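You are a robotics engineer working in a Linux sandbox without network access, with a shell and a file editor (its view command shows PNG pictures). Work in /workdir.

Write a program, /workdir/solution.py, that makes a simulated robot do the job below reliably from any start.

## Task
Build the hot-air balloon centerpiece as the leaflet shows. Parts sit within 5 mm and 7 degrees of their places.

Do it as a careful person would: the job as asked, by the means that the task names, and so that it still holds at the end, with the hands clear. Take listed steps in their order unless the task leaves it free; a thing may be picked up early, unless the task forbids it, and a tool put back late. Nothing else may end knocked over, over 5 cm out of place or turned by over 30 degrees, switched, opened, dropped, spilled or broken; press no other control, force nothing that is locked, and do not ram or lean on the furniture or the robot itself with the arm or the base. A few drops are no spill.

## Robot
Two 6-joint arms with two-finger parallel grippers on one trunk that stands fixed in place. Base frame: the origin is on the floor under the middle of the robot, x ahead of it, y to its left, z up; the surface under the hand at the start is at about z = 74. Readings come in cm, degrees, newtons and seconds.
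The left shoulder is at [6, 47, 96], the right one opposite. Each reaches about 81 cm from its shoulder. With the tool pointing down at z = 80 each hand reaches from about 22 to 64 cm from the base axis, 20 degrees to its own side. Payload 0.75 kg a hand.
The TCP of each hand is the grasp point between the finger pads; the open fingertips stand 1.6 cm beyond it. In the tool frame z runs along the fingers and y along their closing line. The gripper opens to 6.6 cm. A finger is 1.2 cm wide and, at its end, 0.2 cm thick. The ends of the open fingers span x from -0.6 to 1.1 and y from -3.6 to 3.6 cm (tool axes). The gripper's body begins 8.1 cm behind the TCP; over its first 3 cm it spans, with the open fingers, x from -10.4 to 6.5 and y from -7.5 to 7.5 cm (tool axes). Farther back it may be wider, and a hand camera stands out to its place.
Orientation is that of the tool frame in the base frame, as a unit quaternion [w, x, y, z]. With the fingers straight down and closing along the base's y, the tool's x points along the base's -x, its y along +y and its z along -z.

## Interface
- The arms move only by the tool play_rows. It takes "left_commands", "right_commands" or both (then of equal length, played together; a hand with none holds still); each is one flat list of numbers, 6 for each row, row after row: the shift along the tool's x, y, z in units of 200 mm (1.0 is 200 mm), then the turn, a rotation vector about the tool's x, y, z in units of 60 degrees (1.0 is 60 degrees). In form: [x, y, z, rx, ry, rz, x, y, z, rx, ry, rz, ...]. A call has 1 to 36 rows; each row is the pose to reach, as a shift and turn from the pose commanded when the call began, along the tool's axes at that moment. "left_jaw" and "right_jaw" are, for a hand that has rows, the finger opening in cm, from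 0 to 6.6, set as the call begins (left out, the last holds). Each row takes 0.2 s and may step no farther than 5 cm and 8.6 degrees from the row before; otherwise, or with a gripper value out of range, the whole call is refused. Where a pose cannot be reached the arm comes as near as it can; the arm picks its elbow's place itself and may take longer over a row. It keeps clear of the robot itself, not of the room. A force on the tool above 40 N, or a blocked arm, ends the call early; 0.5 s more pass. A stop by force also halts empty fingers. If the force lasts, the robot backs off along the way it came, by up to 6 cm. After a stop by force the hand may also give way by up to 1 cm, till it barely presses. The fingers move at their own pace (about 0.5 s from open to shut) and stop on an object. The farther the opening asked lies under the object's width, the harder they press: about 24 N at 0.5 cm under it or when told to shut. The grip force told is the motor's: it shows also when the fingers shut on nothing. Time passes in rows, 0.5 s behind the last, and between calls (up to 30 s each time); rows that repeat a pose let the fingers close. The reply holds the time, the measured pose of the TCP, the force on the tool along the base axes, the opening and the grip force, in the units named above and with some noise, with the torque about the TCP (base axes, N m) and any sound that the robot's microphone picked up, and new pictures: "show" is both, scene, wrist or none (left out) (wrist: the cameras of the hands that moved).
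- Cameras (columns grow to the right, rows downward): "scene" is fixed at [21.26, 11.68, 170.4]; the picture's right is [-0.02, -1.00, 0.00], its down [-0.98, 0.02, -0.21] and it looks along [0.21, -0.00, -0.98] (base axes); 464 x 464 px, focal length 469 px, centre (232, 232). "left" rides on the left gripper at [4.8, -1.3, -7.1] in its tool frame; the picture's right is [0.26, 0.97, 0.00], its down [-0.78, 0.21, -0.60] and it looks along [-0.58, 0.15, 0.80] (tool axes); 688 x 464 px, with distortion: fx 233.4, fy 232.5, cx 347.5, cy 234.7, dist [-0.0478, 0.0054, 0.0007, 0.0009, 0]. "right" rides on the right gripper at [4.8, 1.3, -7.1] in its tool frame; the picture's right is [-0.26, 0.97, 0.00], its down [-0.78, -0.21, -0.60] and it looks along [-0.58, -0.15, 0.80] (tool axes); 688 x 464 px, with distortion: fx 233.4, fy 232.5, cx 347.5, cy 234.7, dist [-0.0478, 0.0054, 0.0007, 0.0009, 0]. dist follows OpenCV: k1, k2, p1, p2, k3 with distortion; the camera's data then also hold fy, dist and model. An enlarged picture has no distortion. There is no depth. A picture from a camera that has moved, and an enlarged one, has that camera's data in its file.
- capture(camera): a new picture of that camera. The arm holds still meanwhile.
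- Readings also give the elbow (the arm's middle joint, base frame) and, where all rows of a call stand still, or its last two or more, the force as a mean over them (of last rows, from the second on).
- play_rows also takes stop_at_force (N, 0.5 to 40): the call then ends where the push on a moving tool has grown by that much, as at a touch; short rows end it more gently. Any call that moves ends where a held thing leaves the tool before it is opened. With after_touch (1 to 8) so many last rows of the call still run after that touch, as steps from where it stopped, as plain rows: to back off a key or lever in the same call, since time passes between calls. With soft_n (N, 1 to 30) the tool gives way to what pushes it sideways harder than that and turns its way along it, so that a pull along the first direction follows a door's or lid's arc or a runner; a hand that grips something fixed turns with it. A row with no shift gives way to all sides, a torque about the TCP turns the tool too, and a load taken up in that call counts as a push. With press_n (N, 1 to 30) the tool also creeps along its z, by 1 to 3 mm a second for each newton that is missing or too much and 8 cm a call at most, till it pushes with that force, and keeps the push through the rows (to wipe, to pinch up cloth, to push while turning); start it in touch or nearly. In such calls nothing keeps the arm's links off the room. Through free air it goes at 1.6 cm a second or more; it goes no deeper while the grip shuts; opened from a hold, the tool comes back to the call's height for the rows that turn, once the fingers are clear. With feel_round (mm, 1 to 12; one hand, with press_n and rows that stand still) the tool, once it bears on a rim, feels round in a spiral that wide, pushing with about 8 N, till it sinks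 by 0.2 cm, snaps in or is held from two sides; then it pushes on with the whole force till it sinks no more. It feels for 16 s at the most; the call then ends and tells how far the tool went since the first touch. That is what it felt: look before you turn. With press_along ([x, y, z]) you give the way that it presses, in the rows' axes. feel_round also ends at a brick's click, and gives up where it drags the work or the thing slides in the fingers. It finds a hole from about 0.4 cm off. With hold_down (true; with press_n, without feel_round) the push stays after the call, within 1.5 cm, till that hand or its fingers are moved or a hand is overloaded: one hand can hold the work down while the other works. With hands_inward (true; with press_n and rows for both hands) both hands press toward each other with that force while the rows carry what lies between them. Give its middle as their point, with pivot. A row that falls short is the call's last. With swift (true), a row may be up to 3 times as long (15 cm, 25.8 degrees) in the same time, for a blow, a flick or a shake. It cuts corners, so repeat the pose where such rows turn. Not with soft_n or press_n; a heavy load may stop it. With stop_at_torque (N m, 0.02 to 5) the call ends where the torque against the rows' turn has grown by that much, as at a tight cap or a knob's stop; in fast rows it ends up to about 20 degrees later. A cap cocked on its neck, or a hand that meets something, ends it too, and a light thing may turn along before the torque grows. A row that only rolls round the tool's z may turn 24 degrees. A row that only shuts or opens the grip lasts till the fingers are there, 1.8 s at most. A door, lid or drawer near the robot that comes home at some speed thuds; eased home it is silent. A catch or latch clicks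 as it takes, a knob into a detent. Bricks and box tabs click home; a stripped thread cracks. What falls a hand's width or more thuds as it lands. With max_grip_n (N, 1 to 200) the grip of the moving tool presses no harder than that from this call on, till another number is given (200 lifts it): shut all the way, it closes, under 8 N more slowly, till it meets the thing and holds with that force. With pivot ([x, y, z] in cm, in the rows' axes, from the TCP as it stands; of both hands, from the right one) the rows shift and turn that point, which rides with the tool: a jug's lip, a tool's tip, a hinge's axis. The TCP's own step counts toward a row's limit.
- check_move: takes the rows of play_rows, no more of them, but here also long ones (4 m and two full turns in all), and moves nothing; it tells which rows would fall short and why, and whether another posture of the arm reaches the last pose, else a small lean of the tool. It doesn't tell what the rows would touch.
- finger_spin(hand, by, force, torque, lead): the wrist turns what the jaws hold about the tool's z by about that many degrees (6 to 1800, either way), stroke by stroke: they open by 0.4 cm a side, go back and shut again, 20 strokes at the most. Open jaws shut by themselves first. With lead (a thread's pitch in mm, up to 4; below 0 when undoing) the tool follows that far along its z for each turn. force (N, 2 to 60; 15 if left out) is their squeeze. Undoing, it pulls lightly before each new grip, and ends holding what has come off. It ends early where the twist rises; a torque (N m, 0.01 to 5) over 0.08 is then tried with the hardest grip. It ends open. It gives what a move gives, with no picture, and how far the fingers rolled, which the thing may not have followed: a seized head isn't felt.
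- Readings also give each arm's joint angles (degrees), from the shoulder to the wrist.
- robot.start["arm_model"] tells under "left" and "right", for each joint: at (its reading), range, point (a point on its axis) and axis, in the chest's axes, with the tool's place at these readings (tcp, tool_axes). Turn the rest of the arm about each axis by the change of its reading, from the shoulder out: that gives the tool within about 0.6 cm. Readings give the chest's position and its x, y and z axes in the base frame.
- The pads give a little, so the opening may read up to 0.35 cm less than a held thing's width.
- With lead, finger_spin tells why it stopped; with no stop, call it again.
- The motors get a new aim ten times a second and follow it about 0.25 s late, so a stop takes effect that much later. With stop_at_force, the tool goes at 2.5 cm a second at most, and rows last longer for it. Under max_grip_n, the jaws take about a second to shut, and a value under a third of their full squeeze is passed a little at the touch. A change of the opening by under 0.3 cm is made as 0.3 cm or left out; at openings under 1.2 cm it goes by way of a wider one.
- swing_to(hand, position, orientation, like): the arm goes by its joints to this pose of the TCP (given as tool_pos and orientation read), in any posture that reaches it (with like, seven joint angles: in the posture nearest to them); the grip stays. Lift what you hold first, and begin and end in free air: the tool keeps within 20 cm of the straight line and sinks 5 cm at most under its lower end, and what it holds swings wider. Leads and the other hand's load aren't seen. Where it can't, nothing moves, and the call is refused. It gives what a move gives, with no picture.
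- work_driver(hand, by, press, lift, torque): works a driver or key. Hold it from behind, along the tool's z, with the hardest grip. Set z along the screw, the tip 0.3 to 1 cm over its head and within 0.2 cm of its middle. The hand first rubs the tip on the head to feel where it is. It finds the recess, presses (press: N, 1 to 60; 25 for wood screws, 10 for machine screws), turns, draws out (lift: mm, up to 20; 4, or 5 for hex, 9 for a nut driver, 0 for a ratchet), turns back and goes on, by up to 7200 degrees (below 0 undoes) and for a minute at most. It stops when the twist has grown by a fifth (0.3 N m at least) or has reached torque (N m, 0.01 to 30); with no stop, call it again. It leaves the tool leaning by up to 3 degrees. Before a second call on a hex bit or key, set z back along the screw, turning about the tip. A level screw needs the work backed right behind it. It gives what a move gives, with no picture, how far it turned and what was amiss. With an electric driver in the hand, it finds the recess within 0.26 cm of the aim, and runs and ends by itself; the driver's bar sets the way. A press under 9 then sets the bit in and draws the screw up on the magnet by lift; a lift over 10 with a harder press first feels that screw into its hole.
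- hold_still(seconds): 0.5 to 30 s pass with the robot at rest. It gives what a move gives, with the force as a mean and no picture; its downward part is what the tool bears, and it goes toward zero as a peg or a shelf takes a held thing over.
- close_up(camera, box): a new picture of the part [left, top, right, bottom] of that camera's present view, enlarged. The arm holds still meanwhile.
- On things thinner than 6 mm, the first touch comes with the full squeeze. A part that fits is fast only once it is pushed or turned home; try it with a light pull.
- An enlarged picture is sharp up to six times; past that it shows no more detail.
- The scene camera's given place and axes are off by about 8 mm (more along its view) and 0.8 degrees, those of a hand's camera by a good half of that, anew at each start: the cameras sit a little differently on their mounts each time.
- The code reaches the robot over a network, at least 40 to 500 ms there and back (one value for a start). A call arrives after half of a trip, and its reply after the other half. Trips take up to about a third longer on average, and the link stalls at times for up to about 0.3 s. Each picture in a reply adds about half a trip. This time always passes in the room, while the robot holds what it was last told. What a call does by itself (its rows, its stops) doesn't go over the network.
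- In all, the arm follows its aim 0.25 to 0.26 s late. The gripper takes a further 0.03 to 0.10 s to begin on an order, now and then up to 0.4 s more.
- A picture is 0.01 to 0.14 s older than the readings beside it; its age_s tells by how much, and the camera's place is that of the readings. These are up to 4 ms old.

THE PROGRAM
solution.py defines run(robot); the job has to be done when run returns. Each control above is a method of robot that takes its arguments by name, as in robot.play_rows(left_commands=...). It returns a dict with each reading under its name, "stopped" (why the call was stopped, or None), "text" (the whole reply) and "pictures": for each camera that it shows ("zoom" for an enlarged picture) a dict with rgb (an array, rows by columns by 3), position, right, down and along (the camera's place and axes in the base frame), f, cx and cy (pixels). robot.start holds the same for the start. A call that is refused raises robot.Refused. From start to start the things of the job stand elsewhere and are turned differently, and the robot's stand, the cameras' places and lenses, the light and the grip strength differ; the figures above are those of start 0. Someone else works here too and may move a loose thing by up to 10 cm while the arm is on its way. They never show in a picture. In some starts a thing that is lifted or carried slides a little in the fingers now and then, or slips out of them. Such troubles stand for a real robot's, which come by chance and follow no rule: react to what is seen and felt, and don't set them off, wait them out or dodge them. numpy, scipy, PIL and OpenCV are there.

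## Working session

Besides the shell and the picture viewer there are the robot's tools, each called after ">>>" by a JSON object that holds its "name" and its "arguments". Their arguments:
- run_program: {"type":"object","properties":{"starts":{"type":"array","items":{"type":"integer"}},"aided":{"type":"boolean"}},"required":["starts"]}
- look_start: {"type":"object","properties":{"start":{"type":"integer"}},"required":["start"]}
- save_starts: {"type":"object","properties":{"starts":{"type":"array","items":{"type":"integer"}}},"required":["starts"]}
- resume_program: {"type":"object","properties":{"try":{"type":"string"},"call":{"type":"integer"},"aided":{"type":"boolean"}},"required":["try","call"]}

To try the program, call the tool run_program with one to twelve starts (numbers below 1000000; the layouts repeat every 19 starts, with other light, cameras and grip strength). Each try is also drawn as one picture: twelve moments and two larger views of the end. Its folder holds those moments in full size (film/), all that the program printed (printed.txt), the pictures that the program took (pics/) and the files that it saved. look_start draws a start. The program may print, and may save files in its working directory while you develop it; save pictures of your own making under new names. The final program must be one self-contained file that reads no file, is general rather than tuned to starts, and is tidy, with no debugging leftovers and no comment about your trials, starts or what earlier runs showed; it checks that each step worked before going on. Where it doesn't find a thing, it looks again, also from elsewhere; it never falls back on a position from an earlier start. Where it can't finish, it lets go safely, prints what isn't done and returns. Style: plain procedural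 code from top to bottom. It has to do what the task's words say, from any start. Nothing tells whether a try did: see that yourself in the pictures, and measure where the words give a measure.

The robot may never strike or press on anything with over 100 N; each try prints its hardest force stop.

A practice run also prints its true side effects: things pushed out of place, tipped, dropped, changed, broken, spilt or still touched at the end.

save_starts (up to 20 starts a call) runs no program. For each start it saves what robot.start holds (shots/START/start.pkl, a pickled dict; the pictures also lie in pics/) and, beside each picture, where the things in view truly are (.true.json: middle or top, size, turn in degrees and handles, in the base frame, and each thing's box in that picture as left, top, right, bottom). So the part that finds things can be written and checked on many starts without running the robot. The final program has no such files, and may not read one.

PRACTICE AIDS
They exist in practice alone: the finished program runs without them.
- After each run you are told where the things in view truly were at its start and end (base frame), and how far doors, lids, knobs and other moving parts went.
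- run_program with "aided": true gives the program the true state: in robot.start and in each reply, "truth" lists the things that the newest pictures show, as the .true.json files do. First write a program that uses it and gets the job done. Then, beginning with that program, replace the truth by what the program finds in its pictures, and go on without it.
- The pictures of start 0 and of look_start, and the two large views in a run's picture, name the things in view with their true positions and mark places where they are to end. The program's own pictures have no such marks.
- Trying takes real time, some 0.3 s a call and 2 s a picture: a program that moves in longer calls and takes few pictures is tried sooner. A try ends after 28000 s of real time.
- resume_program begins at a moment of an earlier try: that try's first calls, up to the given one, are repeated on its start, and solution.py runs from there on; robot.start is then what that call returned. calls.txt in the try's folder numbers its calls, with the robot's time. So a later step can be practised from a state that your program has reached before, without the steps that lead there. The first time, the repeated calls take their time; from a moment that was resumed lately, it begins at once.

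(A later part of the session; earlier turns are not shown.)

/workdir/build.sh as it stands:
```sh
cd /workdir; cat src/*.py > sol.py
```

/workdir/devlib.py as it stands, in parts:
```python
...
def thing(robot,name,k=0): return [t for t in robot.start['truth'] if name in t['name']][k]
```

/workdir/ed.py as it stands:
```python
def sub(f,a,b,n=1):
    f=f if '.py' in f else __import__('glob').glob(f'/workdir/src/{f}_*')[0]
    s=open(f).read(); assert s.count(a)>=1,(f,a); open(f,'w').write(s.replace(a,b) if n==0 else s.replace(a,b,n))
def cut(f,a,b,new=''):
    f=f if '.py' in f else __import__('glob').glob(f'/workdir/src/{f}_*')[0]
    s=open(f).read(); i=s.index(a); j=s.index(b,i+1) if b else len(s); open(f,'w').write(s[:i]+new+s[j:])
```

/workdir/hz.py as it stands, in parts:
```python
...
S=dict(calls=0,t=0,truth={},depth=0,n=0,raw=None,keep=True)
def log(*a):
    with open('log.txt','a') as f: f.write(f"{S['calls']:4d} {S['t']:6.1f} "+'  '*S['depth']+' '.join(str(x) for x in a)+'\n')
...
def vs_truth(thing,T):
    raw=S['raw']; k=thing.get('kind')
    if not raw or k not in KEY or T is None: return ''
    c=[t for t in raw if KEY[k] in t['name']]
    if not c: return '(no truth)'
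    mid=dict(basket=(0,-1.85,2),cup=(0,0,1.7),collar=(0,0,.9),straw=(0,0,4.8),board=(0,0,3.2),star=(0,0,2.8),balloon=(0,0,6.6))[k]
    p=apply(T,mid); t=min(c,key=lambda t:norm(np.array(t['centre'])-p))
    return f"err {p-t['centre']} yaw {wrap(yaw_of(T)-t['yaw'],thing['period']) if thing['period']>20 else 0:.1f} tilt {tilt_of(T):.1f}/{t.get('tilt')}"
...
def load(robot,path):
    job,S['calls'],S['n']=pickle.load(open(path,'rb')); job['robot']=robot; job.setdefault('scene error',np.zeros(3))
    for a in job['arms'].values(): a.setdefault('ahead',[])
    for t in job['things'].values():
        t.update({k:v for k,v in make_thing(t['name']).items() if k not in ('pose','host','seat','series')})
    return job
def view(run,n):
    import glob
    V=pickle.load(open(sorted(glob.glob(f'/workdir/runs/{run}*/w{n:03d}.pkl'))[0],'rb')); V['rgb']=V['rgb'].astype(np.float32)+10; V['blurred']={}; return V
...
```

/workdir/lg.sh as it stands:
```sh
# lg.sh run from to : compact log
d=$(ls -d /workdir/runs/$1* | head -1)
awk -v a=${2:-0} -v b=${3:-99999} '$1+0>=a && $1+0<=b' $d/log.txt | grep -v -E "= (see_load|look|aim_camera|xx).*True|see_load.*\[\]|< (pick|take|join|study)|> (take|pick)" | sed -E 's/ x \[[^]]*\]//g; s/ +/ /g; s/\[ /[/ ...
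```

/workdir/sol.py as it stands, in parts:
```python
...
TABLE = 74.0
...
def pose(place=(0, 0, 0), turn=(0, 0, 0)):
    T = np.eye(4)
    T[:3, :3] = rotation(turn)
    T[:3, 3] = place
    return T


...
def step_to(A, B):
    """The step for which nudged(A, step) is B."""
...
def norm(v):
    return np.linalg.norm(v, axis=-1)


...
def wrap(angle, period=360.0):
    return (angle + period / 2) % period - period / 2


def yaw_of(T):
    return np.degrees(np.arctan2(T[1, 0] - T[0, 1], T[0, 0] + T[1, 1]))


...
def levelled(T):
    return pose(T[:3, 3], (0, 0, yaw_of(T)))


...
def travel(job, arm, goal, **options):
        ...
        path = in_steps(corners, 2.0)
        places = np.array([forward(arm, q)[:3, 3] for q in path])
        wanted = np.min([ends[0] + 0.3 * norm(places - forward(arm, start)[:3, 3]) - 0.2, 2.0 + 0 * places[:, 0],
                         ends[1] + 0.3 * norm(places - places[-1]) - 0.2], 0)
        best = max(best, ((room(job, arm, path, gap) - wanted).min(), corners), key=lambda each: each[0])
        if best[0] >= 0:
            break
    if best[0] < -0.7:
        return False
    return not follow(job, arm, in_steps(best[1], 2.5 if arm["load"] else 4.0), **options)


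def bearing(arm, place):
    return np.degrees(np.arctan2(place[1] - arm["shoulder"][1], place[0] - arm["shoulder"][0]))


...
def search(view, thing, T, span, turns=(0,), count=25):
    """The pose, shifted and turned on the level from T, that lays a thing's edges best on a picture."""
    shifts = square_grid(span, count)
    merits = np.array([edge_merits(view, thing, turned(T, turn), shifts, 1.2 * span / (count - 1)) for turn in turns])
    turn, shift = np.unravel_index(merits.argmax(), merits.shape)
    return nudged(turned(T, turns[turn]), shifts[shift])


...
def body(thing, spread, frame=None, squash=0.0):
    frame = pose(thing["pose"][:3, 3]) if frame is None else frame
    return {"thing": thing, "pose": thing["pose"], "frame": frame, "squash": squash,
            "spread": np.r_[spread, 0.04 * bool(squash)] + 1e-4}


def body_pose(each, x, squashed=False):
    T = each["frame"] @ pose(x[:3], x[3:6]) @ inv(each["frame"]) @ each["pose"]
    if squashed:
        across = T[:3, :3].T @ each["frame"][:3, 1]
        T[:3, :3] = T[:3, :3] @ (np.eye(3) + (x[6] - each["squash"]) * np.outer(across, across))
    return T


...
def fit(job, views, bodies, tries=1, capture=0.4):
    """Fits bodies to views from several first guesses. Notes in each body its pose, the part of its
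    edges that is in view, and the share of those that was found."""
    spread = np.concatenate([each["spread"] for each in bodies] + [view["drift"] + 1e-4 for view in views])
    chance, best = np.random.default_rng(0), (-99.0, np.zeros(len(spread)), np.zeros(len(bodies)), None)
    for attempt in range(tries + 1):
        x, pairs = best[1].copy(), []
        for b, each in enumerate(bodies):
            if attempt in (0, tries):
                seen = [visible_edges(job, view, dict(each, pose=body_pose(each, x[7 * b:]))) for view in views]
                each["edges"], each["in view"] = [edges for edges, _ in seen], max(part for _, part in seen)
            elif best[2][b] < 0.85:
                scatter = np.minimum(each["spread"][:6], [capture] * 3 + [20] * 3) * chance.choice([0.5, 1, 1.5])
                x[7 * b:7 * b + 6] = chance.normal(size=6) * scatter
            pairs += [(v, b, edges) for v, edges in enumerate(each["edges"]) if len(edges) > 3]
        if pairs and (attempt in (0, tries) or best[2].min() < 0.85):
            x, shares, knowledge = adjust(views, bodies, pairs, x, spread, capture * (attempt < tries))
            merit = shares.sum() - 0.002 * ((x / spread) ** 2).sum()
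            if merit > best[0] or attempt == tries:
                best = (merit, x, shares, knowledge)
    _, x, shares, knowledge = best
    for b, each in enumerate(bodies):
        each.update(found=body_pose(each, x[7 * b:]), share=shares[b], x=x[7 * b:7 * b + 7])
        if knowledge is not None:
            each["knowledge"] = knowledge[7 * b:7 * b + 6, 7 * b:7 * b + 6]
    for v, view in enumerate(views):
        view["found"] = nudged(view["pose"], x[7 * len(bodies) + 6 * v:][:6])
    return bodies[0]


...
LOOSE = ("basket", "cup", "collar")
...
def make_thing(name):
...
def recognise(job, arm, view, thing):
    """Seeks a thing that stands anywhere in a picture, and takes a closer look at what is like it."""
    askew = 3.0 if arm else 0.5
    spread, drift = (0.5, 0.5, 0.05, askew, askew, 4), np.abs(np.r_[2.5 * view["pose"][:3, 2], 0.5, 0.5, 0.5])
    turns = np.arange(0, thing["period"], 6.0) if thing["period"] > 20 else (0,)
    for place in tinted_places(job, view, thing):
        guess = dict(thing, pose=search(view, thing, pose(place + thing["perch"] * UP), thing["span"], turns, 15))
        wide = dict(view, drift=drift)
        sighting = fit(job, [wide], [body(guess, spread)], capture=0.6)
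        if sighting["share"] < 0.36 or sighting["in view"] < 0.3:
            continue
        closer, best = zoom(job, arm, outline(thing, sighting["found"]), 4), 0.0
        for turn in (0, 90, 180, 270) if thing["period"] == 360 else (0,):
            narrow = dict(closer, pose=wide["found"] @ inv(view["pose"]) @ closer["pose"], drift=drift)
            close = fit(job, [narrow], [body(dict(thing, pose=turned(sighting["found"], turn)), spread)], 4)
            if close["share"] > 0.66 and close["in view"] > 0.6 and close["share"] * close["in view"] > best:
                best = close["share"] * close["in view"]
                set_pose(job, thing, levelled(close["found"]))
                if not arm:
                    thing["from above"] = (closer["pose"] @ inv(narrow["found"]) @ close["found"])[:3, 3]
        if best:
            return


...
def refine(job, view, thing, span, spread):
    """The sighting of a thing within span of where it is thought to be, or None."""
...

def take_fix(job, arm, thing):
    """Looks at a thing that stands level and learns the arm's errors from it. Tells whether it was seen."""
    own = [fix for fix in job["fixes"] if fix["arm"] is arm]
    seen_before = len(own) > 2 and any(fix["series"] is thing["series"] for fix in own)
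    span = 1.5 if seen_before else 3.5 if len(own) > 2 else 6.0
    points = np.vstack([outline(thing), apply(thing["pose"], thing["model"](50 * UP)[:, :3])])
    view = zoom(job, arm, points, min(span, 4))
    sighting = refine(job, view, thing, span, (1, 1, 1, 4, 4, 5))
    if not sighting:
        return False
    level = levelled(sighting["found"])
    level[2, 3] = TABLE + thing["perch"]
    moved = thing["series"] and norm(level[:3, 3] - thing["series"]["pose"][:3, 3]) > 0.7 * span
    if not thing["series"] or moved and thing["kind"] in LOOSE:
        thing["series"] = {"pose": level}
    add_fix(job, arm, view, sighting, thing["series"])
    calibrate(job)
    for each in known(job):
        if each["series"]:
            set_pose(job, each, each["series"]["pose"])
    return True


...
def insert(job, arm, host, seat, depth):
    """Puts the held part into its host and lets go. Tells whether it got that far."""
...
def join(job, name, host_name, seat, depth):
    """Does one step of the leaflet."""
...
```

View /workdir/tmp/m.png

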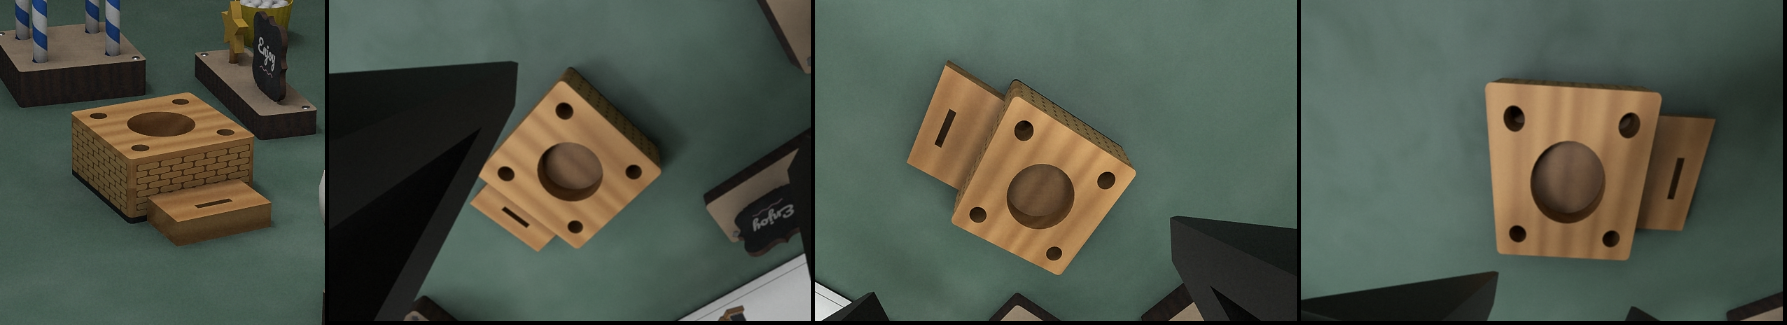

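```bash
cd /workdir; sh lg.sh '035*start125' 45 67 190 | grep -v "^.. fit" | head -24; echo; sh lg.sh '035*start128' 168 190 190 | grep -v "^... fit" | head -16; echo; sh lg.sh '035*start132' 64 78 190 | grep -v "^.. fit" | head -14; echo;  sh lg.sh '035*start130' 445 475 230 | head -40
```

```text
45 = plan_carry basket ('left', '<[0.36 3.07 4.24] y180 t156>', 2.05, '<[47.51 -2.11 74.] y133 t0>', '<[34.5 2. 74.] y-0 t0>') [0.3s]
46 = travel left [54.62 48.99 62.83 -5.9 42.51 10.17] -> True at [43.69 -2.63 81.75] F [-5.4, 6.3, 0.4] gap 4.0 
50 = settle left <[44.29 -3.17 80.55] y-49 t156> True at [44.38 -3.27 80.63] F [0.5, -1.2, 0.7] gap 4.0 
51 = settle left <[45. -3.96 78.18] y-49 t156> True at [44.98 -3.9 78.04] F [-4.5, 7.3, 0.9] gap 4.0 
52 = approach left basket [<[0.36 3.07 4.24] y180 t156> 2.05 4.00] -> True 
53 = set_jaw left 0 30 -> None at [45.09 -3.93 78.11] F [-1.5, 3.0, 0.7] gap 2.24 
54 along <[45.09 -3.93 82.11] y-48 t156> miss [-0.37 0.4 -2.07 1.49 1.6 0.16] at [44.72 -3.53 80.04] F [0.9, -1.6, -6.0] gap 2.24 
54 > set_down left <[34.5 2. 74.] y-0 t0>
55 !! STOPPED stopped in row 13 (left hand): the held thing left the tool; the commanded pose is now the measured one
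55 = travel left [49.83 53.72 56.92 15.8 83.72 -133.67] -> False at [41.6 -0.4 83.] F [0.9, -2.0, -0.1] gap 0.0 [8.3s]
57 = set_jaw left 4.00 -> None at [41.7 -0.56 82.95] F [5.7, -6.4, -1.1] gap 4.0 
58 = let_go left -> None at [41.47 -0.17 87.6] F [5.0, -6.9, -0.7] gap 4.0 
58 < set_down -> None [8.4s]
58 > locate basket
58 > recover basket
59 = travel left [-10.71 -12.35 99.69 -1.96 90.75 1.75] -> True at [34.54 53.1 107.75] F [2.3, 0.6, 0.7] gap 4.0 
60 = changed_places -> [[44.75 1.5 74.]] 
60 > hunt basket [44.75 1.5 74.]
61 = travel left [49.12 47.73 40.94 -1.96 89.43 -0.] -> True at [43.31 5.04 93.14] F [-4.5, 7.0, -1.2] gap 4.0 
63 = travel left [60.12 26.23 83.23 -24.38 51.74 56.51] -> True at [38.53 4.63 92.35] F [1.1, -2.7, -0.7] gap 4.0 
65 = travel left [36.56 37.61 63.68 22.92 66.54 -69.49] -> True at [47.01 7.76 92.53] F [-5.9, 3.1, -0.7] gap 4.0 
66 < hunt -> True [36.7s]
66 < recover -> None [36.8s]
66 < locate -> None [36.8s]

169 = plan_carry cup ('left', '<[0.3 0. 3.95] y0 t180>', 4.2, '<[32.33 16.42 74.] y-44 t0>', '<[34.5 1.72 76.15] y-50 t0>') [0.5s]
170 = travel left [48.6 23.6 105.87 1.29 50.51 4.93] -> True at [32.64 15.92 82.08] F [-0.3, 0.7, 1.1] gap 6.58 
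172 = settle left <[32.53 16.22 80.53] y45 t180> True at [32.6 16.1 80.5] F [-1.4, 2.0, -0.5] gap 6.58 
175 = settle left <[32.53 16.22 77.93] y45 t180> True at [32.56 16.25 77.91] F [-0.3, 1.2, -0.5] gap 6.58 
176 = approach left cup [<[0.3 0. 3.95] y0 t180> 4.20 6.60] -> True 
177 = set_jaw left 0 10 -> None at [32.55 16.3 77.94] F [-1.5, 1.3, -1.0] gap 4.23 
178 !! STOPPED stopped in row 6 (left hand): the held thing left the tool; the commanded pose is now the measured one
178 along <[32.55 16.3 81.94] y117 t180> miss [0.07 -0.04 -1.88 -0.03 -0.14 -0.06] at [32.62 16.26 80.06] F [-0.7, 0.5, -3.3] gap 2.99 stopped in row 6 (left hand): the held thing left the t
180 = set_jaw left 6.60 -> None at [32.55 16.22 80.09] F [-1.1, 1.0, -0.3] gap 6.61 
181 = let_go left -> None at [32.47 16.25 84.99] F [-0.3, 0.6, -1.2] gap 6.61 
181 > locate cup
181 > recover cup
182 = travel left [-12.06 -11.59 98.84 1.29 92.74 -0.19] -> True at [34.84 53. 107.89] F [1.4, 0.8, 0.3] gap 6.61 
183 = changed_places -> [[32.25 16.75 74.]] 
183 > hunt cup [32.25 16.75 74.]
184 = travel left [46.55 19.89 94.17 0.92 75.91 -2.5] -> True at [33.13 17.66 90.4] F [0.5, 0.4, -0.7] gap 6.61 

67 = settle left <[47. 2.1 80.82] y-73 t168> True at [47.04 2.07 80.55] F [1.5, -2.2, 0.4] gap 4.0 
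71 = settle left <[47.17 1.59 78.28] y-73 t168> True at [47.18 1.66 78.38] F [-5.1, 4.8, 0.9] gap 4.0 
72 = approach left basket [<[0.03 3.07 4.28] y180 t168> 2.05 4.00] -> True 
73 = set_jaw left 0 30 -> None at [47.16 1.61 78.38] F [-2.0, 3.5, 2.3] gap 2.12 
74 !! STOPPED stopped in row 13 (left hand): the held thing left the tool; the commanded pose is now the measured one
74 along <[47.16 1.61 82.38] y-74 t168> miss [-0.21 0.04 -1.22 0.51 0.64 -0.39] at [46.95 1.66 81.16] F [0.2, -0.3, -2.1] gap 0.0 stopped in row 13 (left hand): the held thing left the tool;
76 = set_jaw left 4.00 -> None at [46.71 1.75 80.68] F [-1.9, 3.4, -0.9] gap 4.0 
77 = let_go left -> None at [46.18 2.34 85.07] F [-4.2, 3.1, -1.6] gap 4.0 
77 > locate basket
77 > recover basket
78 = travel left [-11.44 -12.16 99.56 -0.22 93.07 6.49] -> True at [34.56 53.09 107.75] F [-2.3, -1.5, -2.8] gap 4.0 

445 along <[35.05 1.45 101.82] y-37 t165> miss [0.05 -0.05 -0.12 0.08 -0.26 0.13] at [35.11 1.39 101.7] F [1.8, -2.8, 0.4] gap 0.61 
447 fit [154, 155] star 0.73 0.69 err [-0.01 0.38 -0.05] yaw 0.1 tilt 0.2/1 | balloon 0.94 0.95 err [-0.03 0.27 -0.1] yaw -0.0 tilt 0.3/0
447 < enter -> True 
448 along <[35.16 1.33 100.98] y-36 t165> miss [-0.07 -0.02 0.25 -0.17 -0.08 -0.14] at [35.1 1.32 101.22] F [0.4, 0.7, -0.3] gap 0.61 
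449 along <[35.13 1.32 100.78] y-36 t165> miss [-0.1 0.06 0.15 -0. 0.14 0.2] at [35.03 1.38 100.92] F [-3.0, 5.6, -3.5] gap 0.61 
449 = lower left balloon <[0. -0. 13.2] y179 t0> 1.60 right -> True 
451 = set_jaw left 2.40 -> None at [35.06 1.31 100.99] F [1.2, -1.6, 0.2] gap 2.39 
452 = let_go left -> None at [34.26 1.82 105.35] F [3.3, -4.8, 1.3] gap 2.39 
452 < insert -> True [6.2s]
453 = travel right [-12.75 -11.92 99.22 0.66 91.73 -1.85] -> True at [34.75 -52.91 107.86] F [-1.7, 0.8, -1.5] gap 4.24 
454 = travel left [55.67 2.19 93.46 0.13 45.99 -3.69] -> True at [33.22 6.32 108.01] F [1.1, -0.6, 0.2] gap 2.39 
455 fit [156] star 0.75 0.82 err [0.11 0.23 -0.07] yaw 1.6 tilt 0.3/0 | balloon 0.98 0.72 err [0.01 0.37 0.] yaw 0.2 tilt 0.3/0
455 fit [156] star 0.74 0.84 err [0.09 0.25 -0.05] yaw 1.3 tilt 0.3/0 | balloon 0.98 0.72 err [0.01 0.37 0.] yaw 0.2 tilt 0.3/0
456 = travel left [68.57 19.24 64.51 -26.5 81.98 55.1] -> True at [31.99 3.49 108.44] F [0.4, 2.0, -2.5] gap 2.39 
457 fit [157] star 0.71 0.84 err [0.05 0.34 0.] yaw 0.6 tilt 0.4/0 | balloon 0.96 0.74 err [-0. 0.3 0.03] yaw -0.1 tilt 0.5/0
457 fit [157] star 0.71 0.84 err [0.07 0.33 -0.02] yaw 0.5 tilt 0.4/0 | balloon 0.96 0.74 err [-0. 0.3 0.03] yaw -0.1 tilt 0.5/0
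458 = travel left [44.76 23.79 57.37 25.33 84.07 -59.16] -> True at [36.63 4.23 108.73] F [0.3, 1.0, -0.6] gap 2.39 
459 fit [158] star 0.90 0.82 err [-0.02 0.27 -0.02] yaw 0.7 tilt 0.4/0 | balloon 0.96 0.70 err [0.01 0.31 -0.02] yaw 0.1 tilt 0.5/0
459 fit [158] star 0.90 0.82 err [-0.02 0.25 -0.03] yaw 0.7 tilt 0.4/0 | balloon 0.96 0.70 err [0.01 0.31 -0.02] yaw 0.1 tilt 0.5/0
459 = inspect left star balloon <[0. 0. 11.6] y-1 t0> -> False 
459 > locate star
460 = travel left [55.93 20.62 54.55 -0.18 86.47 -3.51] -> True at [34.55 4.29 111.01] F [2.1, -3.2, 2.1] gap 2.39 
461 fit [159] star 0.46 1.00 err [0.03 0.32 -0.01] yaw 0.1 tilt 0.4/0
461 fit [159] star 0.21 0.90 err [1.02 -0.62 -0.02] yaw -2.8 tilt 0.4/0
461 fit [159] star 0.21 0.92 err [1.02 -0.62 -0.02] yaw -2.8 tilt 0.4/0
461 fit [159] star 0.28 0.86 err [0.7 -0.38 -0.03] yaw -4.2 tilt 0.4/0
461 fit [159] star 0.48 1.00 err [0.03 0.32 -0.01] yaw 0.1 tilt 0.4/0
461 fit [159] star 0.48 1.00 err [0.03 0.32 -0.01] yaw 0.1 tilt 0.3/0
461 fit [159] star 0.48 1.00 err [0.03 0.32 -0.01] yaw 0.1 tilt 0.3/0
461 fit [159] star 0.48 1.00 err [0.03 0.32 -0.01] yaw 0.1 tilt 0.3/0
461 = look left star 3.50 -> False 
462 = travel left [67.52 22.23 53.95 -21.71 91.23 50.48] -> True at [31.37 3.46 110.84] F [-1.1, 2.5, -2.4] gap 2.39 
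463 fit [160] star 0.64 0.86 err [0.04 0.34 -0.02] yaw 0.3 tilt 0.4/0
463 fit [160] star 0.36 0.85 err [-0.03 0.25 -0.02] yaw 7.5 tilt 0.4/0
463 fit [160] star 0.64 0.86 err [0.05 0.34 -0.02] yaw 0.2 tilt 0.4/0
463 fit [160] star 0.38 0.86 err [0.04 0.35 -0.01] yaw 6.8 tilt 0.5/0
463 < locate -> None [27.4s]
464 = travel left [-10.45 -10.87 98.28 -0.42 95.24 -1.16] -> True at [35.01 52.9 107.92] F [1.8, -0.5, 0.7] gap 2.39 
465 = plan_carry star ('left', '<[0.11 -0. 4.92] y180 t165>', 0.62, '<[34.85 1.42 95.88] y143 t0>', '<[34.8 1.45 95.88] y149 t0>') [0.1s]
466 = travel left [59.87 27.5 54.85 -6.1 86.15 20.27] -> True at [33.94 2.03 104.38] F [-1.7, -0.3, -1.2] gap 2.39 
```

```bash
cd /workdir; for d in runs/0{1,2,3}*; do [ -f $d/log.txt ] || continue; awk -v d=${d#runs/} '/> pick /{p=$5" "$6; pc=$1} /!! DROP/{dr=$1} /held thing left/ && /STOPPED/{ if (!(dr && $1-dr<4)) print d, "call",$1, p, "picked at", pc, $7,$8 }' $d/log.txt; done | head -50; ls -d runs/0{2,3}* | sed 's/_start.*//' | uniq -c | tr '\n' ' '
```

```text
025_start3 call 233 left straw picked at 224 row 11
030_start44 call 192 left board picked at 179 row 3
030_start44 call 254 left board picked at 242 row 2
030_start46 call 142 left board picked at 132 row 4
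030_start46 call 317 left board picked at 308 row 1
030_start52 call 142 left board picked at 132 row 1
033_start74 call 87 left basket picked at 76 row 5
033_start80 call 194 left board picked at 179 row 4
033_start82 call 609 left star picked at 598 row 8
033_start82 call 742 left star picked at 685 row 18
035_start125 call 55 left basket picked at 45 row 13
035_start128 call 178 left cup picked at 169 row 6
035_start132 call 74 left basket picked at 62 row 13
      1 runs/020       1 runs/021       1 runs/022       1 runs/023       1 runs/024      12 runs/025       1 runs/026       2 runs/027      12 runs/028      12 runs/029      12 runs/030      12 runs/031       1 runs/032      12 runs/033      12 runs/034      12 runs/035 
```

```bash
cd /workdir; sh lg.sh '035*start130' 405 446 200 | grep -E "fit|plan_carry|enter|inspect" | cut -c1-200 | head -30
```

```text
409 fit [142, 143] balloon 0.97 0.83 err [0.05 0.21 0.03] yaw -0.2 tilt 0.3/0 | collar 0.71 0.61 err [0.03 0.23 0.15] yaw 0.3 tilt 0.2/0
409 < enter -> True 
416 fit [144] balloon 0.90 1.00 err [0.06 0.23 -0.14] yaw -0.0 tilt 0.1/0 | collar 0.53 0.32 err [0.03 0.17 0.13] yaw -0.4 tilt 0.2/0
416 fit [144] balloon 0.91 1.00 err [0.1 0.29 -0.12] yaw -0.1 tilt 0.9/0 | collar 0.53 0.32 err [0.03 0.17 0.13] yaw -0.4 tilt 0.2/0
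417 fit [145] collar 0.51 0.32 err [0.02 0.16 0.15] yaw -0.3 tilt 0.2/0
417 fit [145] collar 0.19 0.37 err [-0.21 -0.27 0.16] yaw -4.2 tilt 0.2/0
417 fit [145] collar 0.41 0.39 err [-0.26 -0.33 0.15] yaw -0.3 tilt 0.2/0
417 fit [145] collar 0.19 0.37 err [-0.21 -0.27 0.16] yaw -4.2 tilt 0.2/0
417 fit [145] collar 0.51 0.32 err [0.03 0.17 0.15] yaw -0.3 tilt 0.3/0
417 fit [145] collar 0.51 0.32 err [0.02 0.16 0.15] yaw -0.3 tilt 0.2/0
417 fit [145] collar 0.51 0.32 err [0.02 0.16 0.15] yaw -0.3 tilt 0.2/0
417 fit [145] collar 0.57 0.38 err [-0.12 -0.06 0.08] yaw -1.1 tilt 4.9/0
419 fit [146] balloon 0.93 1.00 err [0.06 0.22 0.04] yaw 0.3 tilt 0.2/0 | collar 0.74 0.39 err [0.14 0.1 0.1] yaw -0.8 tilt 4.6/0
419 fit [146] balloon 0.91 1.00 err [0.05 0.34 -0.02] yaw 0.1 tilt 0.5/0 | collar 0.74 0.39 err [0.14 0.1 0.1] yaw -0.8 tilt 4.6/0
419 = inspect right balloon collar <[0. 0. 0.5] y0 t0> -> True [4.0s]
421 = plan_carry star ('left', '<[0.11 -0. 4.92] y180 t165>', 0.62, '<[52.73 19.97 74.6] y90 t0>', '<[34.86 1.3 95.94] y149 t0>') [0.2s]
423 fit [148] star 0.77 0.90 err [0.23 0.17 0.01] yaw -0.1 tilt 0.0/0
423 fit [148] star 0.79 0.90 err [0.23 0.18 0.01] tilt 0.0/0
430 fit [149] star 0.75 0.87 err [0.26 0.16 0.03] yaw -0.1 tilt 0.1/0
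430 fit [149] star 0.75 0.87 err [0.26 0.16 0.03] yaw -0.1 tilt 0.1/0
430 fit [149] star 0.75 0.87 err [0.26 0.16 0.03] yaw -0.1 tilt 0.1/0
430 fit [149] star 0.75 0.87 err [0.26 0.16 0.03] yaw -0.1 tilt 0.1/0
434 > enter left balloon <[0. -0. 13.2] y179 t0> 1.60 [1. 0. 0.] right [0. 0. 0.]
436 fit [150, 151] star 0.81 0.72 err [0.03 0.35 -0.04] yaw -0.3 tilt 1.1/2 | balloon 0.95 1.00 err [0.06 0.34 -0.12] yaw 0.1 tilt 0.3/0
441 fit [152, 153] star 0.78 0.72 err [0.02 0.35 -0.04] yaw 0.2 tilt 0.6/0 | balloon 0.96 0.98 err [0.07 0.34 -0.11] tilt 0.4/0
```

```bash
cd /workdir; python3 - <<'EOF'
from hz import *
import glob
for n in (143,144,146,148,150,152,154,156,158,160,162,164,166,168,170):
    try: V=view('035*start130',n)
    except Exception as e: continue
    tr={t['name'].split()[-1]:t['yaw'] for t in V['truth']}
    print(n,V['cam'],{k:round(yaw_of(V['things'][k]),1) for k in ('basket','collar','balloon','star')},{k:tr.get(k) for k in ('basket','collar','balloon','topper')})
EOF
sh lg.sh '035*start130' 430 502 170 | grep -E "along|enter|inspect|plan_carry" | cut -c1-150
```

```text
143 left {'basket': np.float64(-30.5), 'collar': np.float64(-30.5), 'balloon': np.float64(-30.5), 'star': np.float64(-90.0)} {'basket': -30.0, 'collar': 149.0, 'balloon': -30.0, 'topper': -90.0}
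144 right {'basket': np.float64(-30.5), 'collar': np.float64(-30.7), 'balloon': np.float64(-30.5), 'star': np.float64(-90.0)} {'basket': -30.0, 'collar': 150.0, 'balloon': -30.0, 'topper': -90.0}
146 right {'basket': np.float64(-30.5), 'collar': np.float64(-31.1), 'balloon': np.float64(-30.5), 'star': np.float64(-90.0)} {'basket': -30.0, 'collar': 150.0, 'balloon': -30.0, 'topper': -90.0}
148 left {'basket': np.float64(-30.5), 'collar': np.float64(-30.8), 'balloon': np.float64(-29.7), 'star': np.float64(90.0)} {'basket': -30.0, 'collar': 150.0, 'balloon': -30.0, 'topper': -90.0}
150 left {'basket': np.float64(-30.5), 'collar': np.float64(-30.8), 'balloon': np.float64(-29.7), 'star': np.float64(149.1)} {'basket': -30.0, 'collar': 150.0, 'balloon': -30.0, 'topper': -30.0}
152 left {'basket': np.float64(-30.5), 'collar': np.float64(-30.8), 'balloon': np.float64(-29.9), 'star': np.float64(149.2)} {'basket': -30.0, 'collar': 150.0, 'balloon': -30.0, 'topper': -31.0}
154 left {'basket': np.float64(-30.5), 'collar': np.float64(-30.8), 'balloon': np.float64(-30.0), 'star': np.float64(149.3)} {'basket': -30.0, 'collar': 150.0, 'balloon': -30.0, 'topper': -31.0}
156 left {'basket': np.float64(-30.5), 'collar': np.float64(-30.8), 'balloon': np.float64(-30.0), 'star': np.float64(149.4)} {'basket': -30.0, 'collar': 150.0, 'balloon': -30.0, 'topper': -37.0}
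158 left {'basket': np.float64(-30.5), 'collar': np.float64(-30.8), 'balloon': np.float64(-30.1), 'star': np.float64(-36.4)} {'basket': -30.0, 'collar': 150.0, 'balloon': -30.0, 'topper': -37.0}
160 left {'basket': np.float64(-30.5), 'collar': np.float64(-30.8), 'balloon': np.float64(-29.9), 'star': np.float64(-36.3)} {'basket': -30.0, 'collar': 150.0, 'balloon': -30.0, 'topper': -37.0}
162 left {'basket': np.float64(-30.5), 'collar': np.float64(-30.8), 'balloon': np.float64(-29.9), 'star': np.float64(143.2)} {'basket': -30.0, 'collar': 150.0, 'balloon': -30.0, 'topper': -37.0}
164 left {'basket': np.float64(-30.5), 'collar': np.float64(-30.8), 'balloon': np.float64(-29.9), 'star': np.float64(149.3)} {'basket': -30.0, 'collar': 150.0, 'balloon': -30.0, 'topper': -31.0}
166 left {'basket': np.float64(-30.5), 'collar': np.float64(-30.8), 'balloon': np.float64(-29.9), 'star': np.float64(149.5)} {'basket': -30.0, 'collar': 150.0, 'balloon': -30.0, 'topper': -31.0}
168 left {'basket': np.float64(-30.5), 'collar': np.float64(-30.8), 'balloon': np.float64(-30.0), 'star': np.float64(149.7)} {'basket': -30.0, 'collar': 150.0, 'balloon': -30.0, 'topper': -31.0}
170 left {'basket': np.float64(-30.5), 'collar': np.float64(-30.8), 'balloon': np.float64(-30.1), 'star': np.float64(149.4)} {'basket': -30.0, 'collar': 149.0, 'balloon': -30.0, 'topper': -31.0}
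432 along <[52.75 19.99 83.84] y-91 t165> miss [-0.05 0.04 -0.02 0.08 -0.2 -0.28] at [52.7 20.03 83.82] F [-4.9, 2.3, -0.7] gap 0.61 
434 > enter left balloon <[0. -0. 13.2] y179 t0> 1.60 [1. 0. 0.] right [0. 0. 0.]
445 along <[35.05 1.45 101.82] y-37 t165> miss [0.05 -0.05 -0.12 0.08 -0.26 0.13] at [35.11 1.39 101.7] F [1.8, -2.8, 0.4] gap 0.61 
447 < enter -> True 
448 along <[35.16 1.33 100.98] y-36 t165> miss [-0.07 -0.02 0.25 -0.17 -0.08 -0.14] at [35.1 1.32 101.22] F [0.4, 0.7, -0.3] gap 0.61 
449 along <[35.13 1.32 100.78] y-36 t165> miss [-0.1 0.06 0.15 -0. 0.14 0.2] at [35.03 1.38 100.92] F [-3.0, 5.6, -3.5] gap 0.61 
459 = inspect left star balloon <[0. 0. 11.6] y-1 t0> -> False 
465 = plan_carry star ('left', '<[0.11 -0. 4.92] y180 t165>', 0.62, '<[34.85 1.42 95.88] y143 t0>', '<[34.8 1.45 95.88] y149 t0>') [0.1s]
475 along <[34.81 1.45 105.2] y-39 t164> miss [-0.03 0.09 0.1 0.07 0.04 0.11] at [34.78 1.55 105.29] F [-2.0, 2.2, -1.8] gap 0.63 
477 > enter left balloon <[0. 0. 13.2] y179 t0> 1.60 [1. 0. 0.] right [0. 0. 0.]
487 along <[34.85 1.52 102.02] y-33 t164> miss [-0.12 -0.03 0.06 -0.31 0.36 0.29] at [34.72 1.49 102.08] F [1.2, -2.9, 0.5] gap 0.63 
489 < enter -> True 
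490 along <[34.72 1.29 101.37] y-26 t164> miss [-0.06 0.12 0.07 0.06 -0.05 0.13] at [34.66 1.41 101.45] F [-1.7, 3.9, -1.0] gap 0.63 
491 along <[34.7 1.36 100.98] y-26 t164> miss [-0.01 0.05 -0.03 0.1 -0.04 0.03] at [34.7 1.41 100.95] F [0.2, -0.1, -1.4] gap 0.63 
497 = inspect left star balloon <[0. 0. 11.6] y-0 t0> -> True 
```

```bash
cd /workdir; cat > /tmp/e3.py <<'EOF'
from ed import *
sub('42','''    """Fits bodies to views from several first guesses. Notes in each body its pose, the part of its
    edges that is in view, and the share of those that was found."""''','''    """Fits bodies to views from several first guesses. Notes in each body its pose, the part of its
    edges that is in view, the share of those that was found, and how many were found and missed."""''')
sub('42','''        each.update(found=body_pose(each, x[7 * b:]), share=shares[b], x=x[7 * b:7 * b + 7])
''','''        count = sum(edges[:, 9].sum() for edges in each["edges"])
        each.update(found=body_pose(each, x[7 * b:]), x=x[7 * b:7 * b + 7],
                    share=shares[b], hits=count * shares[b], misses=count * (1 - shares[b]))
''')
sub('70','''            if close["share"] > 0.66 and close["in view"] > 0.6 and close["share"] * close["in view"] > best:
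                best = close["share"] * close["in view"]
''','''            if close["share"] > 0.66 and close["in view"] > 0.6 and close["hits"] - close["misses"] > best:
                best = close["hits"] - close["misses"]
''')
sub('70','''def take_fix(job, arm, thing):''','''def check_porch(job, view, sighting):
    """The basket's body looks the same from all four sides. Turns a sighting if the porch shows on another side."""
    if sighting["thing"]["kind"] == "basket" and sighting["share"] < 0.88:
        for turn in (90, 180, 270):
            guess = dict(sighting["thing"], pose=sighting["found"] @ pose(turn=(0, 0, turn)))
            other = fit(job, [view], [body(guess, sighting["spread"][:6])])
            if other["share"] > 0.82 and other["hits"] > sighting["hits"] + 12:
                return other
    return sighting


def take_fix(job, arm, thing):''')
sub('70','''        return False
    level = levelled(sighting["found"])
    level[2, 3] = TABLE + thing["perch"]
    moved = thing["series"] and norm(level[:3, 3] - thing["series"]["pose"][:3, 3]) > 0.7 * span
    if not thing["series"] or moved and thing["kind"] in LOOSE:
''','''        return False
    sighting = check_porch(job, view, sighting)
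    level = levelled(sighting["found"])
    level[2, 3] = TABLE + thing["perch"]
    moved = step_to(thing["series"]["pose"], level) if thing["series"] else None
    if moved is None or thing["kind"] in LOOSE and (norm(moved[:3]) > 0.7 * span or abs(moved[5]) > 45):
''')
EOF
python3 - < /tmp/e3.py; sh build.sh; python3 -c "import sol"; cat src/60_cal.py; cat > tmp/t11.py <<'EOF'
import sys,glob,re; sys.path.insert(0,'/workdir')
from hz import *
import hz
from multiprocessing import Pool
def one(d):
    run=d[5:]
    L=open(d+'/log.txt').read().split('\n')
    def st(n):
        V=pickle.load(open(f'{d}/w{n:03d}.pkl','rb')); V['rgb']=V['rgb'].astype(np.float32)+10; V['blurred']={}; S['raw']=V['truth']
        return V,dict(things={k:dict(make_thing(k),host=None,pose=T) for k,T in V['things'].items()},arms={})
    V,job=st(1); k=[1]; out=[]
    def zoom(*a):
        k[0]+=1; return st(k[0])[0]
    sol.zoom=zoom; ft=sol.fit
    def fit_(job,views,bodies,*a,**kw):
        r=ft(job,views,bodies,*a,**kw)
        if views[0]['n']>1: out.append('%.2f/%d'%(r['share'],r['hits']-r['misses']))
        return r
    sol.fit=fit_
    th=job['things']['basket']; sol.recognise(job,None,V,th); sol.fit=ft
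    s=f"{run} look {np.degrees(np.arccos(-V['pose'][2,2])):.0f} "+' '.join(out)+' -> '+(re.search('yaw \S+',vs_truth(th,th['pose'])+' yaw ?').group(0))
    # hand views
    flips=wrong=n=0
    for i,l in enumerate(L):
        if '= take_fix' in l and ' basket -> True' in l:
            m=int(re.search(r'fit \[(\d+)\]',L[i-1]).group(1)); V,job=st(m); th=job['things']['basket']
            sg=refine(job,V,th,6.0 if n<2 else 1.5,(1,1,1,4,4,5))
            if not sg: continue
            n+=1; flips+=check_porch(job,V,sg) is not sg
            if n<=2:
                for t in (90,180,270):
                    w=fit(job,[V],[body(dict(th,pose=sg['found']@pose(turn=(0,0,t))),(1,1,1,4,4,5))])
                    wrong+=abs(wrap(yaw_of(check_porch(job,V,w)['found'])-yaw_of(sg['found'])))>5
    return s+f' | views {n} flips {flips} unfixed {wrong}/6'
ds=[d for d in sorted(glob.glob('runs/0[23]*')) if d[5:8] in ('028','029','030','033','035') and os.path.exists(d+'/w001.pkl')]
with Pool(2) as p:
    for r in p.imap(one,ds): print(r,flush=True)
EOF
timeout 570 python3 tmp/t11.py 2>&1 | cut -c1-140
```

```text
# ---------------------------------------------------------------- finding the arms' errors
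# A fix is a hand camera's sighting of a thing that stands level at a known height. The fixes of one
# series show a thing at one and the same place.

ERROR_SPREAD = np.array([1.0, 0.6, 0.6, 3, 3, 3, 3, 3, 2, 0.35, 0.35, 0.45, 0.45, 0.45, 0.45])


def expected_errors(arm):
    """What is known of an arm's errors beforehand: their sizes, and that they hardly shift the fingertips."""
    place = arm["shoulder"] * (0, 0.3, 0) + (40, 0, TABLE + 10)
    q = backward(arm, pointing(place, bearing(arm, place)))
    J = slopes(lambda errors: true_tool(arm, q, errors)[:3, 3], np.zeros(15), [0.01] * 15)[1]
    return np.diag(ERROR_SPREAD ** -2) + J.T @ J / 0.6 ** 2


def add_fix(job, arm, view, sighting, series):
    noise = np.linalg.inv(sighting["knowledge"] + 1e-4 * np.eye(6)) + np.diag([0.05] * 3 + [0.12] * 3) ** 2
    noise[:3, :3] += np.eye(3) * sighting["thing"]["slack"] ** 2
    job["fixes"].append({"arm": arm, "q": view["q"], "seen": inv(view["pose"]) @ sighting["found"], "series": series,
                         "weight": np.linalg.inv(np.linalg.cholesky(noise)), "trust": 1.0})


def seen_pose(fix, errors):
    return true_tool(fix["arm"], fix["q"], errors) @ camera_on_tool(fix["arm"], errors) @ fix["seen"]


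def calibrate(job):
    """Finds the errors of both arms under which all fixes agree."""
    arms = list(job["arms"].values())
    series = list({id(fix["series"]): fix["series"] for fix in job["fixes"]}.values())
    column = {id(each): 15 * k for k, each in enumerate(arms)} | {id(each): 30 + 3 * k for k, each in enumerate(series)}
    size = 30 + 3 * len(series)
    for turn in range(3):
        A = np.eye(size) * 1e-3
        A[:15, :15], A[15:30, 15:30] = (expected_errors(arm) for arm in arms)
        b = A @ np.r_[arms[0]["errors"], arms[1]["errors"], np.zeros(size - 30)]
        for fix in job["fixes"]:
            thing, errors = fix["series"]["pose"], fix["arm"]["errors"]
            if np.abs(errors - fix.get("at", 99)).max() > 0.3:
                fix["at"] = errors
                fix["slopes"] = slopes(lambda e: step_to(thing, seen_pose(fix, e)), errors, [0.01] * 15)[1]
            J, k = np.zeros((6, size)), column[id(fix["arm"])]
            J[:, k:k + 15] = fix["slopes"]
            J[[0, 1, 5], column[id(fix["series"])] + np.arange(3)] = -1
            miss, J = fix["weight"] @ step_to(thing, seen_pose(fix, errors)), fix["weight"] @ J
            if turn:
                fix["trust"] = 1 / (1 + miss @ miss / 30)
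            A += fix["trust"] * J.T @ J
            b += fix["trust"] * J.T @ miss
        step = -np.linalg.solve(A, b)
        for arm in arms:
            arm["errors"] = arm["errors"] + step[column[id(arm)]:][:15]
        for each in series:
            x, y, yaw = step[column[id(each)]:][:3]
            each["pose"] = nudged(each["pose"], [x, y, 0, 0, 0, yaw])

/workdir/tmp/t11.py:21: SyntaxWarning: invalid escape sequence '\S'
  s=f"{run} look {np.degrees(np.arccos(-V['pose'][2,2])):.0f} "+' '.join(out)+' -> '+(re.search('yaw \S+',vs_truth(th,th['pose'])+' yaw ?').
028_start10 look 20 1.00/154 0.75/78 0.75/78 0.75/78 -> yaw 0.4 | views 7 flips 0 unfixed 0/6
028_start11 look 19 1.00/154 0.75/78 0.75/78 0.75/78 -> yaw 0.5 | views 1 flips 0 unfixed 0/6
028_start12 look 11 1.00/154 0.75/78 0.75/78 0.75/78 -> yaw 1.1 | views 7 flips 0 unfixed 0/6
028_start13 look 8 1.00/154 0.76/80 0.75/78 0.75/78 -> yaw 0.5 | views 7 flips 0 unfixed 1/6
028_start14 look 19 1.00/154 0.75/78 0.75/78 0.75/78 -> yaw 0.1 | views 7 flips 0 unfixed 0/6
028_start15 look 19 1.00/154 0.75/78 0.75/78 0.75/78 -> yaw 0.4 | views 7 flips 0 unfixed 1/6
028_start16 look 33 1.00/154 0.75/78 0.76/80 0.75/78 -> yaw -1.1 | views 7 flips 0 unfixed 0/6
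028_start17 look 11 1.00/154 0.75/78 0.75/78 0.75/78 -> yaw 0.1 | views 7 flips 0 unfixed 3/6
028_start18 look 15 0.98/148 0.74/74 0.74/74 0.74/74 -> yaw -1.0 | views 7 flips 0 unfixed 0/6
028_start19 look 15 1.00/154 0.75/78 0.75/78 0.75/78 -> yaw 0.1 | views 7 flips 0 unfixed 0/6
028_start20 look 50 0.57/20 0.42/-24 0.42/-24 0.42/-24 -> yaw ? | views 7 flips 0 unfixed 0/6
028_start4 look 19 1.00/154 0.75/78 0.75/78 0.75/78 -> yaw -0.3 | views 7 flips 0 unfixed 3/6
029_start29 look 12 1.00/154 0.75/78 0.75/78 0.75/78 -> yaw 0.8 | views 13 flips 0 unfixed 0/6
029_start30 look 9 1.00/154 0.75/78 0.75/78 0.75/78 -> yaw -0.3 | views 13 flips 0 unfixed 0/6
029_start31 look 10 1.00/154 0.76/80 0.75/78 0.75/78 -> yaw 0.2 | views 13 flips 0 unfixed 0/6
029_start32 look 9 1.00/154 0.76/80 0.75/78 0.75/78 -> yaw 0.2 | views 13 flips 0 unfixed 0/6
029_start33 look 17 1.00/154 0.75/78 0.75/78 0.75/78 -> yaw -0.1 | views 13 flips 0 unfixed 1/6
029_start34 look 10 1.00/154 0.75/78 0.75/78 0.75/78 -> yaw 0.1 | views 13 flips 0 unfixed 3/6
029_start35 look 21 1.00/154 0.75/78 0.75/78 0.75/78 -> yaw 0.3 | views 13 flips 0 unfixed 0/6
029_start36 look 8 1.00/154 0.75/78 0.75/78 0.75/78 -> yaw -0.1 | views 13 flips 0 unfixed 1/6
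029_start37 look 17 0.95/140 0.71/66 0.71/63 0.71/66 -> yaw -0.5 | views 13 flips 0 unfixed 3/6
029_start38 look 19 1.00/154 0.75/78 0.75/78 0.75/78 -> yaw 0.1 | views 13 flips 0 unfixed 0/6
029_start39 look 21 1.00/154 0.75/78 0.75/78 0.75/78 -> yaw 1.6 | views 13 flips 0 unfixed 0/6
029_start43 look 4 1.00/154 0.75/78 0.75/78 0.75/78 -> yaw -0.5 | views 13 flips 0 unfixed 0/6
030_start40 look 10 1.00/154 0.75/78 0.75/78 0.75/78 -> yaw -0.6 | views 14 flips 0 unfixed 0/6
030_start41 look 21 0.94/136 0.70/62 0.70/62 0.70/62 -> yaw -0.2 | views 14 flips 0 unfixed 0/6
030_start42 look 14 1.00/154 0.75/78 0.75/78 0.75/78 -> yaw 0.1 | views 14 flips 0 unfixed 0/6
030_start44 look 14 0.95/140 0.71/63 0.71/63 0.71/63 -> yaw -0.8 | views 14 flips 0 unfixed 0/6
030_start45 look 19 1.00/154 0.75/78 0.75/78 0.75/78 -> yaw -0.5 | views 14 flips 0 unfixed 0/6
030_start46 look 9 1.00/154 0.75/78 0.75/78 0.75/78 -> yaw -0.9 | views 14 flips 0 unfixed 0/6
030_start47 look 21 1.00/154 0.75/78 0.75/78 0.75/78 -> yaw 0.5 | views 14 flips 0 unfixed 0/6
030_start49 look 16 1.00/154 0.75/78 0.75/78 0.75/78 -> yaw 0.1 | views 14 flips 0 unfixed 0/6
030_start52 look 14 1.00/154 0.75/78 0.75/78 0.75/78 -> yaw 0.5 | views 14 flips 0 unfixed 0/6
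030_start55 look 16 1.00/154 0.75/78 0.75/78 0.75/78 -> yaw 0.1 | views 14 flips 0 unfixed 0/6
030_start56 look 21 0.94/134 0.71/63 0.71/63 0.71/63 -> yaw -0.3 | views 14 flips 0 unfixed 0/6
030_start57 look 14 1.00/154 0.75/78 0.75/78 0.75/78 -> yaw -0.6 | views 14 flips 0 unfixed 0/6
033_start74 look 23 1.00/154 0.75/78 0.75/78 0.75/78 -> yaw 0.3 | views 14 flips 0 unfixed 0/6
033_start75 look 43 0.96/141 0.71/66 0.71/66 0.74/72 -> yaw -0.3 | views 14 flips 0 unfixed 0/6
033_start76 look 17 0.99/152 0.75/76 0.75/76 0.75/76 -> yaw -0.8 | views 14 flips 0 unfixed 0/6
033_start77 look 19 1.00/154 0.75/78 0.75/78 0.75/78 -> yaw -0.5 | views 14 flips 0 unfixed 0/6
033_start78 look 11 1.00/154 0.75/78 0.75/78 0.75/78 -> yaw -0.2 | views 14 flips 0 unfixed 0/6
033_start79 look 22 0.95/138 0.70/62 0.70/62 0.70/62 -> yaw 1.1 | views 14 flips 0 unfixed 0/6
033_start80 look 40 0.96/142 0.78/84 0.71/66 0.72/68 -> yaw 0.1 | views 14 flips 0 unfixed 0/6
033_start81 look 22 0.99/152 0.75/78 0.75/78 0.75/78 -> yaw -0.2 | views 14 flips 0 unfixed 1/6
033_start82 look 38 0.95/138 0.71/66 0.70/62 0.70/62 -> yaw -0.6 | views 14 flips 0 unfixed 0/6
033_start83 look 20 1.00/154 0.75/78 0.75/78 0.75/78 -> yaw -0.0 | views 14 flips 0 unfixed 1/6
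033_start84 look 18 1.00/154 0.75/78 0.75/78 0.75/78 -> yaw -0.3 | views 14 flips 0 unfixed 0/6
033_start85 look 8 1.00/154 0.75/78 0.75/78 0.75/78 -> yaw 1.5 | views 14 flips 0 unfixed 0/6
035_start113 look 17 0.95/140 0.70/62 0.70/62 0.70/62 -> yaw -0.5 | views 14 flips 0 unfixed 0/6
035_start115 look 18 1.00/154 0.75/78 0.75/78 0.75/78 -> yaw 0.2 | views 14 flips 0 unfixed 0/6
035_start117 look 22 1.00/154 0.75/78 0.75/78 0.75/78 -> yaw 0.6 | views 14 flips 0 unfixed 0/6
035_start124 look 35 1.00/154 0.75/78 0.76/80 0.75/78 -> yaw -0.2 | views 14 flips 0 unfixed 0/6
035_start125 look 19 1.00/154 0.75/78 0.75/78 0.75/78 -> yaw -0.4 | views 14 flips 0 unfixed 0/6
035_start126 look 23 0.94/134 0.71/63 0.71/63 0.71/63 -> yaw 0.3 | views 14 flips 0 unfixed 0/6
035_start127 look 11 1.00/154 0.76/80 0.75/78 0.75/78 -> yaw -0.3 | views 14 flips 0 unfixed 0/6
035_start128 look 15 1.00/154 0.75/78 0.75/78 0.75/78 -> yaw -0.0 | views 14 flips 0 unfixed 0/6
035_start129 look 72 0.96/111 0.76/80 0.94/136 0.81/88 -> yaw -0.5 | views 14 flips 10 unfixed 6/6
035_start130 look 21 1.00/154 0.75/78 0.75/78 0.75/78 -> yaw 0.3 | views 14 flips 0 unfixed 0/6
035_start131 look 5 1.00/154 0.75/78 0.75/78 0.75/78 -> yaw -0.9 | views 14 flips 0 unfixed 0/6
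035_start132 look 45 0.97/144 0.74/74 0.73/70 0.75/78 -> yaw 0.3 | views 14 flips 0 unfixed 0/6
```

>>> {"name": "save_starts", "arguments": {"starts": [140,141,142,143,144,145,146,147,148,149,150,151,152,153,154,155,156,157,158,159]}}

```text
shots/140: start.pkl, pics/000_scene.true.json, pics/000_right.true.json, pics/000_left.true.json
shots/141: start.pkl, pics/000_scene.true.json, pics/000_right.true.json, pics/000_left.true.json
shots/142: start.pkl, pics/000_scene.true.json, pics/000_right.true.json, pics/000_left.true.json
shots/143: start.pkl, pics/000_scene.true.json, pics/000_right.true.json, pics/000_left.true.json
shots/144: start.pkl, pics/000_scene.true.json, pics/000_right.true.json, pics/000_left.true.json
shots/145: start.pkl, pics/000_scene.true.json, pics/000_right.true.json, pics/000_left.true.json
shots/146: start.pkl, pics/000_scene.true.json, pics/000_right.true.json, pics/000_left.true.json
shots/147: start.pkl, pics/000_scene.true.json, pics/000_right.true.json, pics/000_left.true.json
shots/148: start.pkl, pics/000_scene.true.json, pics/000_right.true.json, pics/000_left.true.json
shots/149: start.pkl, pics/000_scene.true.json, pics/000_right.true.json, pics/000_left.true.json
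shots/150: start.pkl, pics/000_scene.true.json, pics/000_right.true.json, pics/000_left.true.json
shots/151: start.pkl, pics/000_scene.true.json, pics/000_right.true.json, pics/000_left.true.json
shots/152: start.pkl, pics/000_scene.true.json, pics/000_right.true.json, pics/000_left.true.json
shots/153: start.pkl, pics/000_scene.true.json, pics/000_right.true.json, pics/000_left.true.json
shots/154: start.pkl, pics/000_scene.true.json, pics/000_right.true.json, pics/000_left.true.json
shots/155: start.pkl, pics/000_scene.true.json, pics/000_right.true.json, pics/000_left.true.json
shots/156: start.pkl, pics/000_scene.true.json, pics/000_right.true.json, pics/000_left.true.json
shots/157: start.pkl, pics/000_scene.true.json, pics/000_right.true.json, pics/000_left.true.json
shots/158: start.pkl, pics/000_scene.true.json, pics/000_right.true.json, pics/000_left.true.json
shots/159: start.pkl, pics/000_scene.true.json, pics/000_right.true.json, pics/000_left.true.json
```

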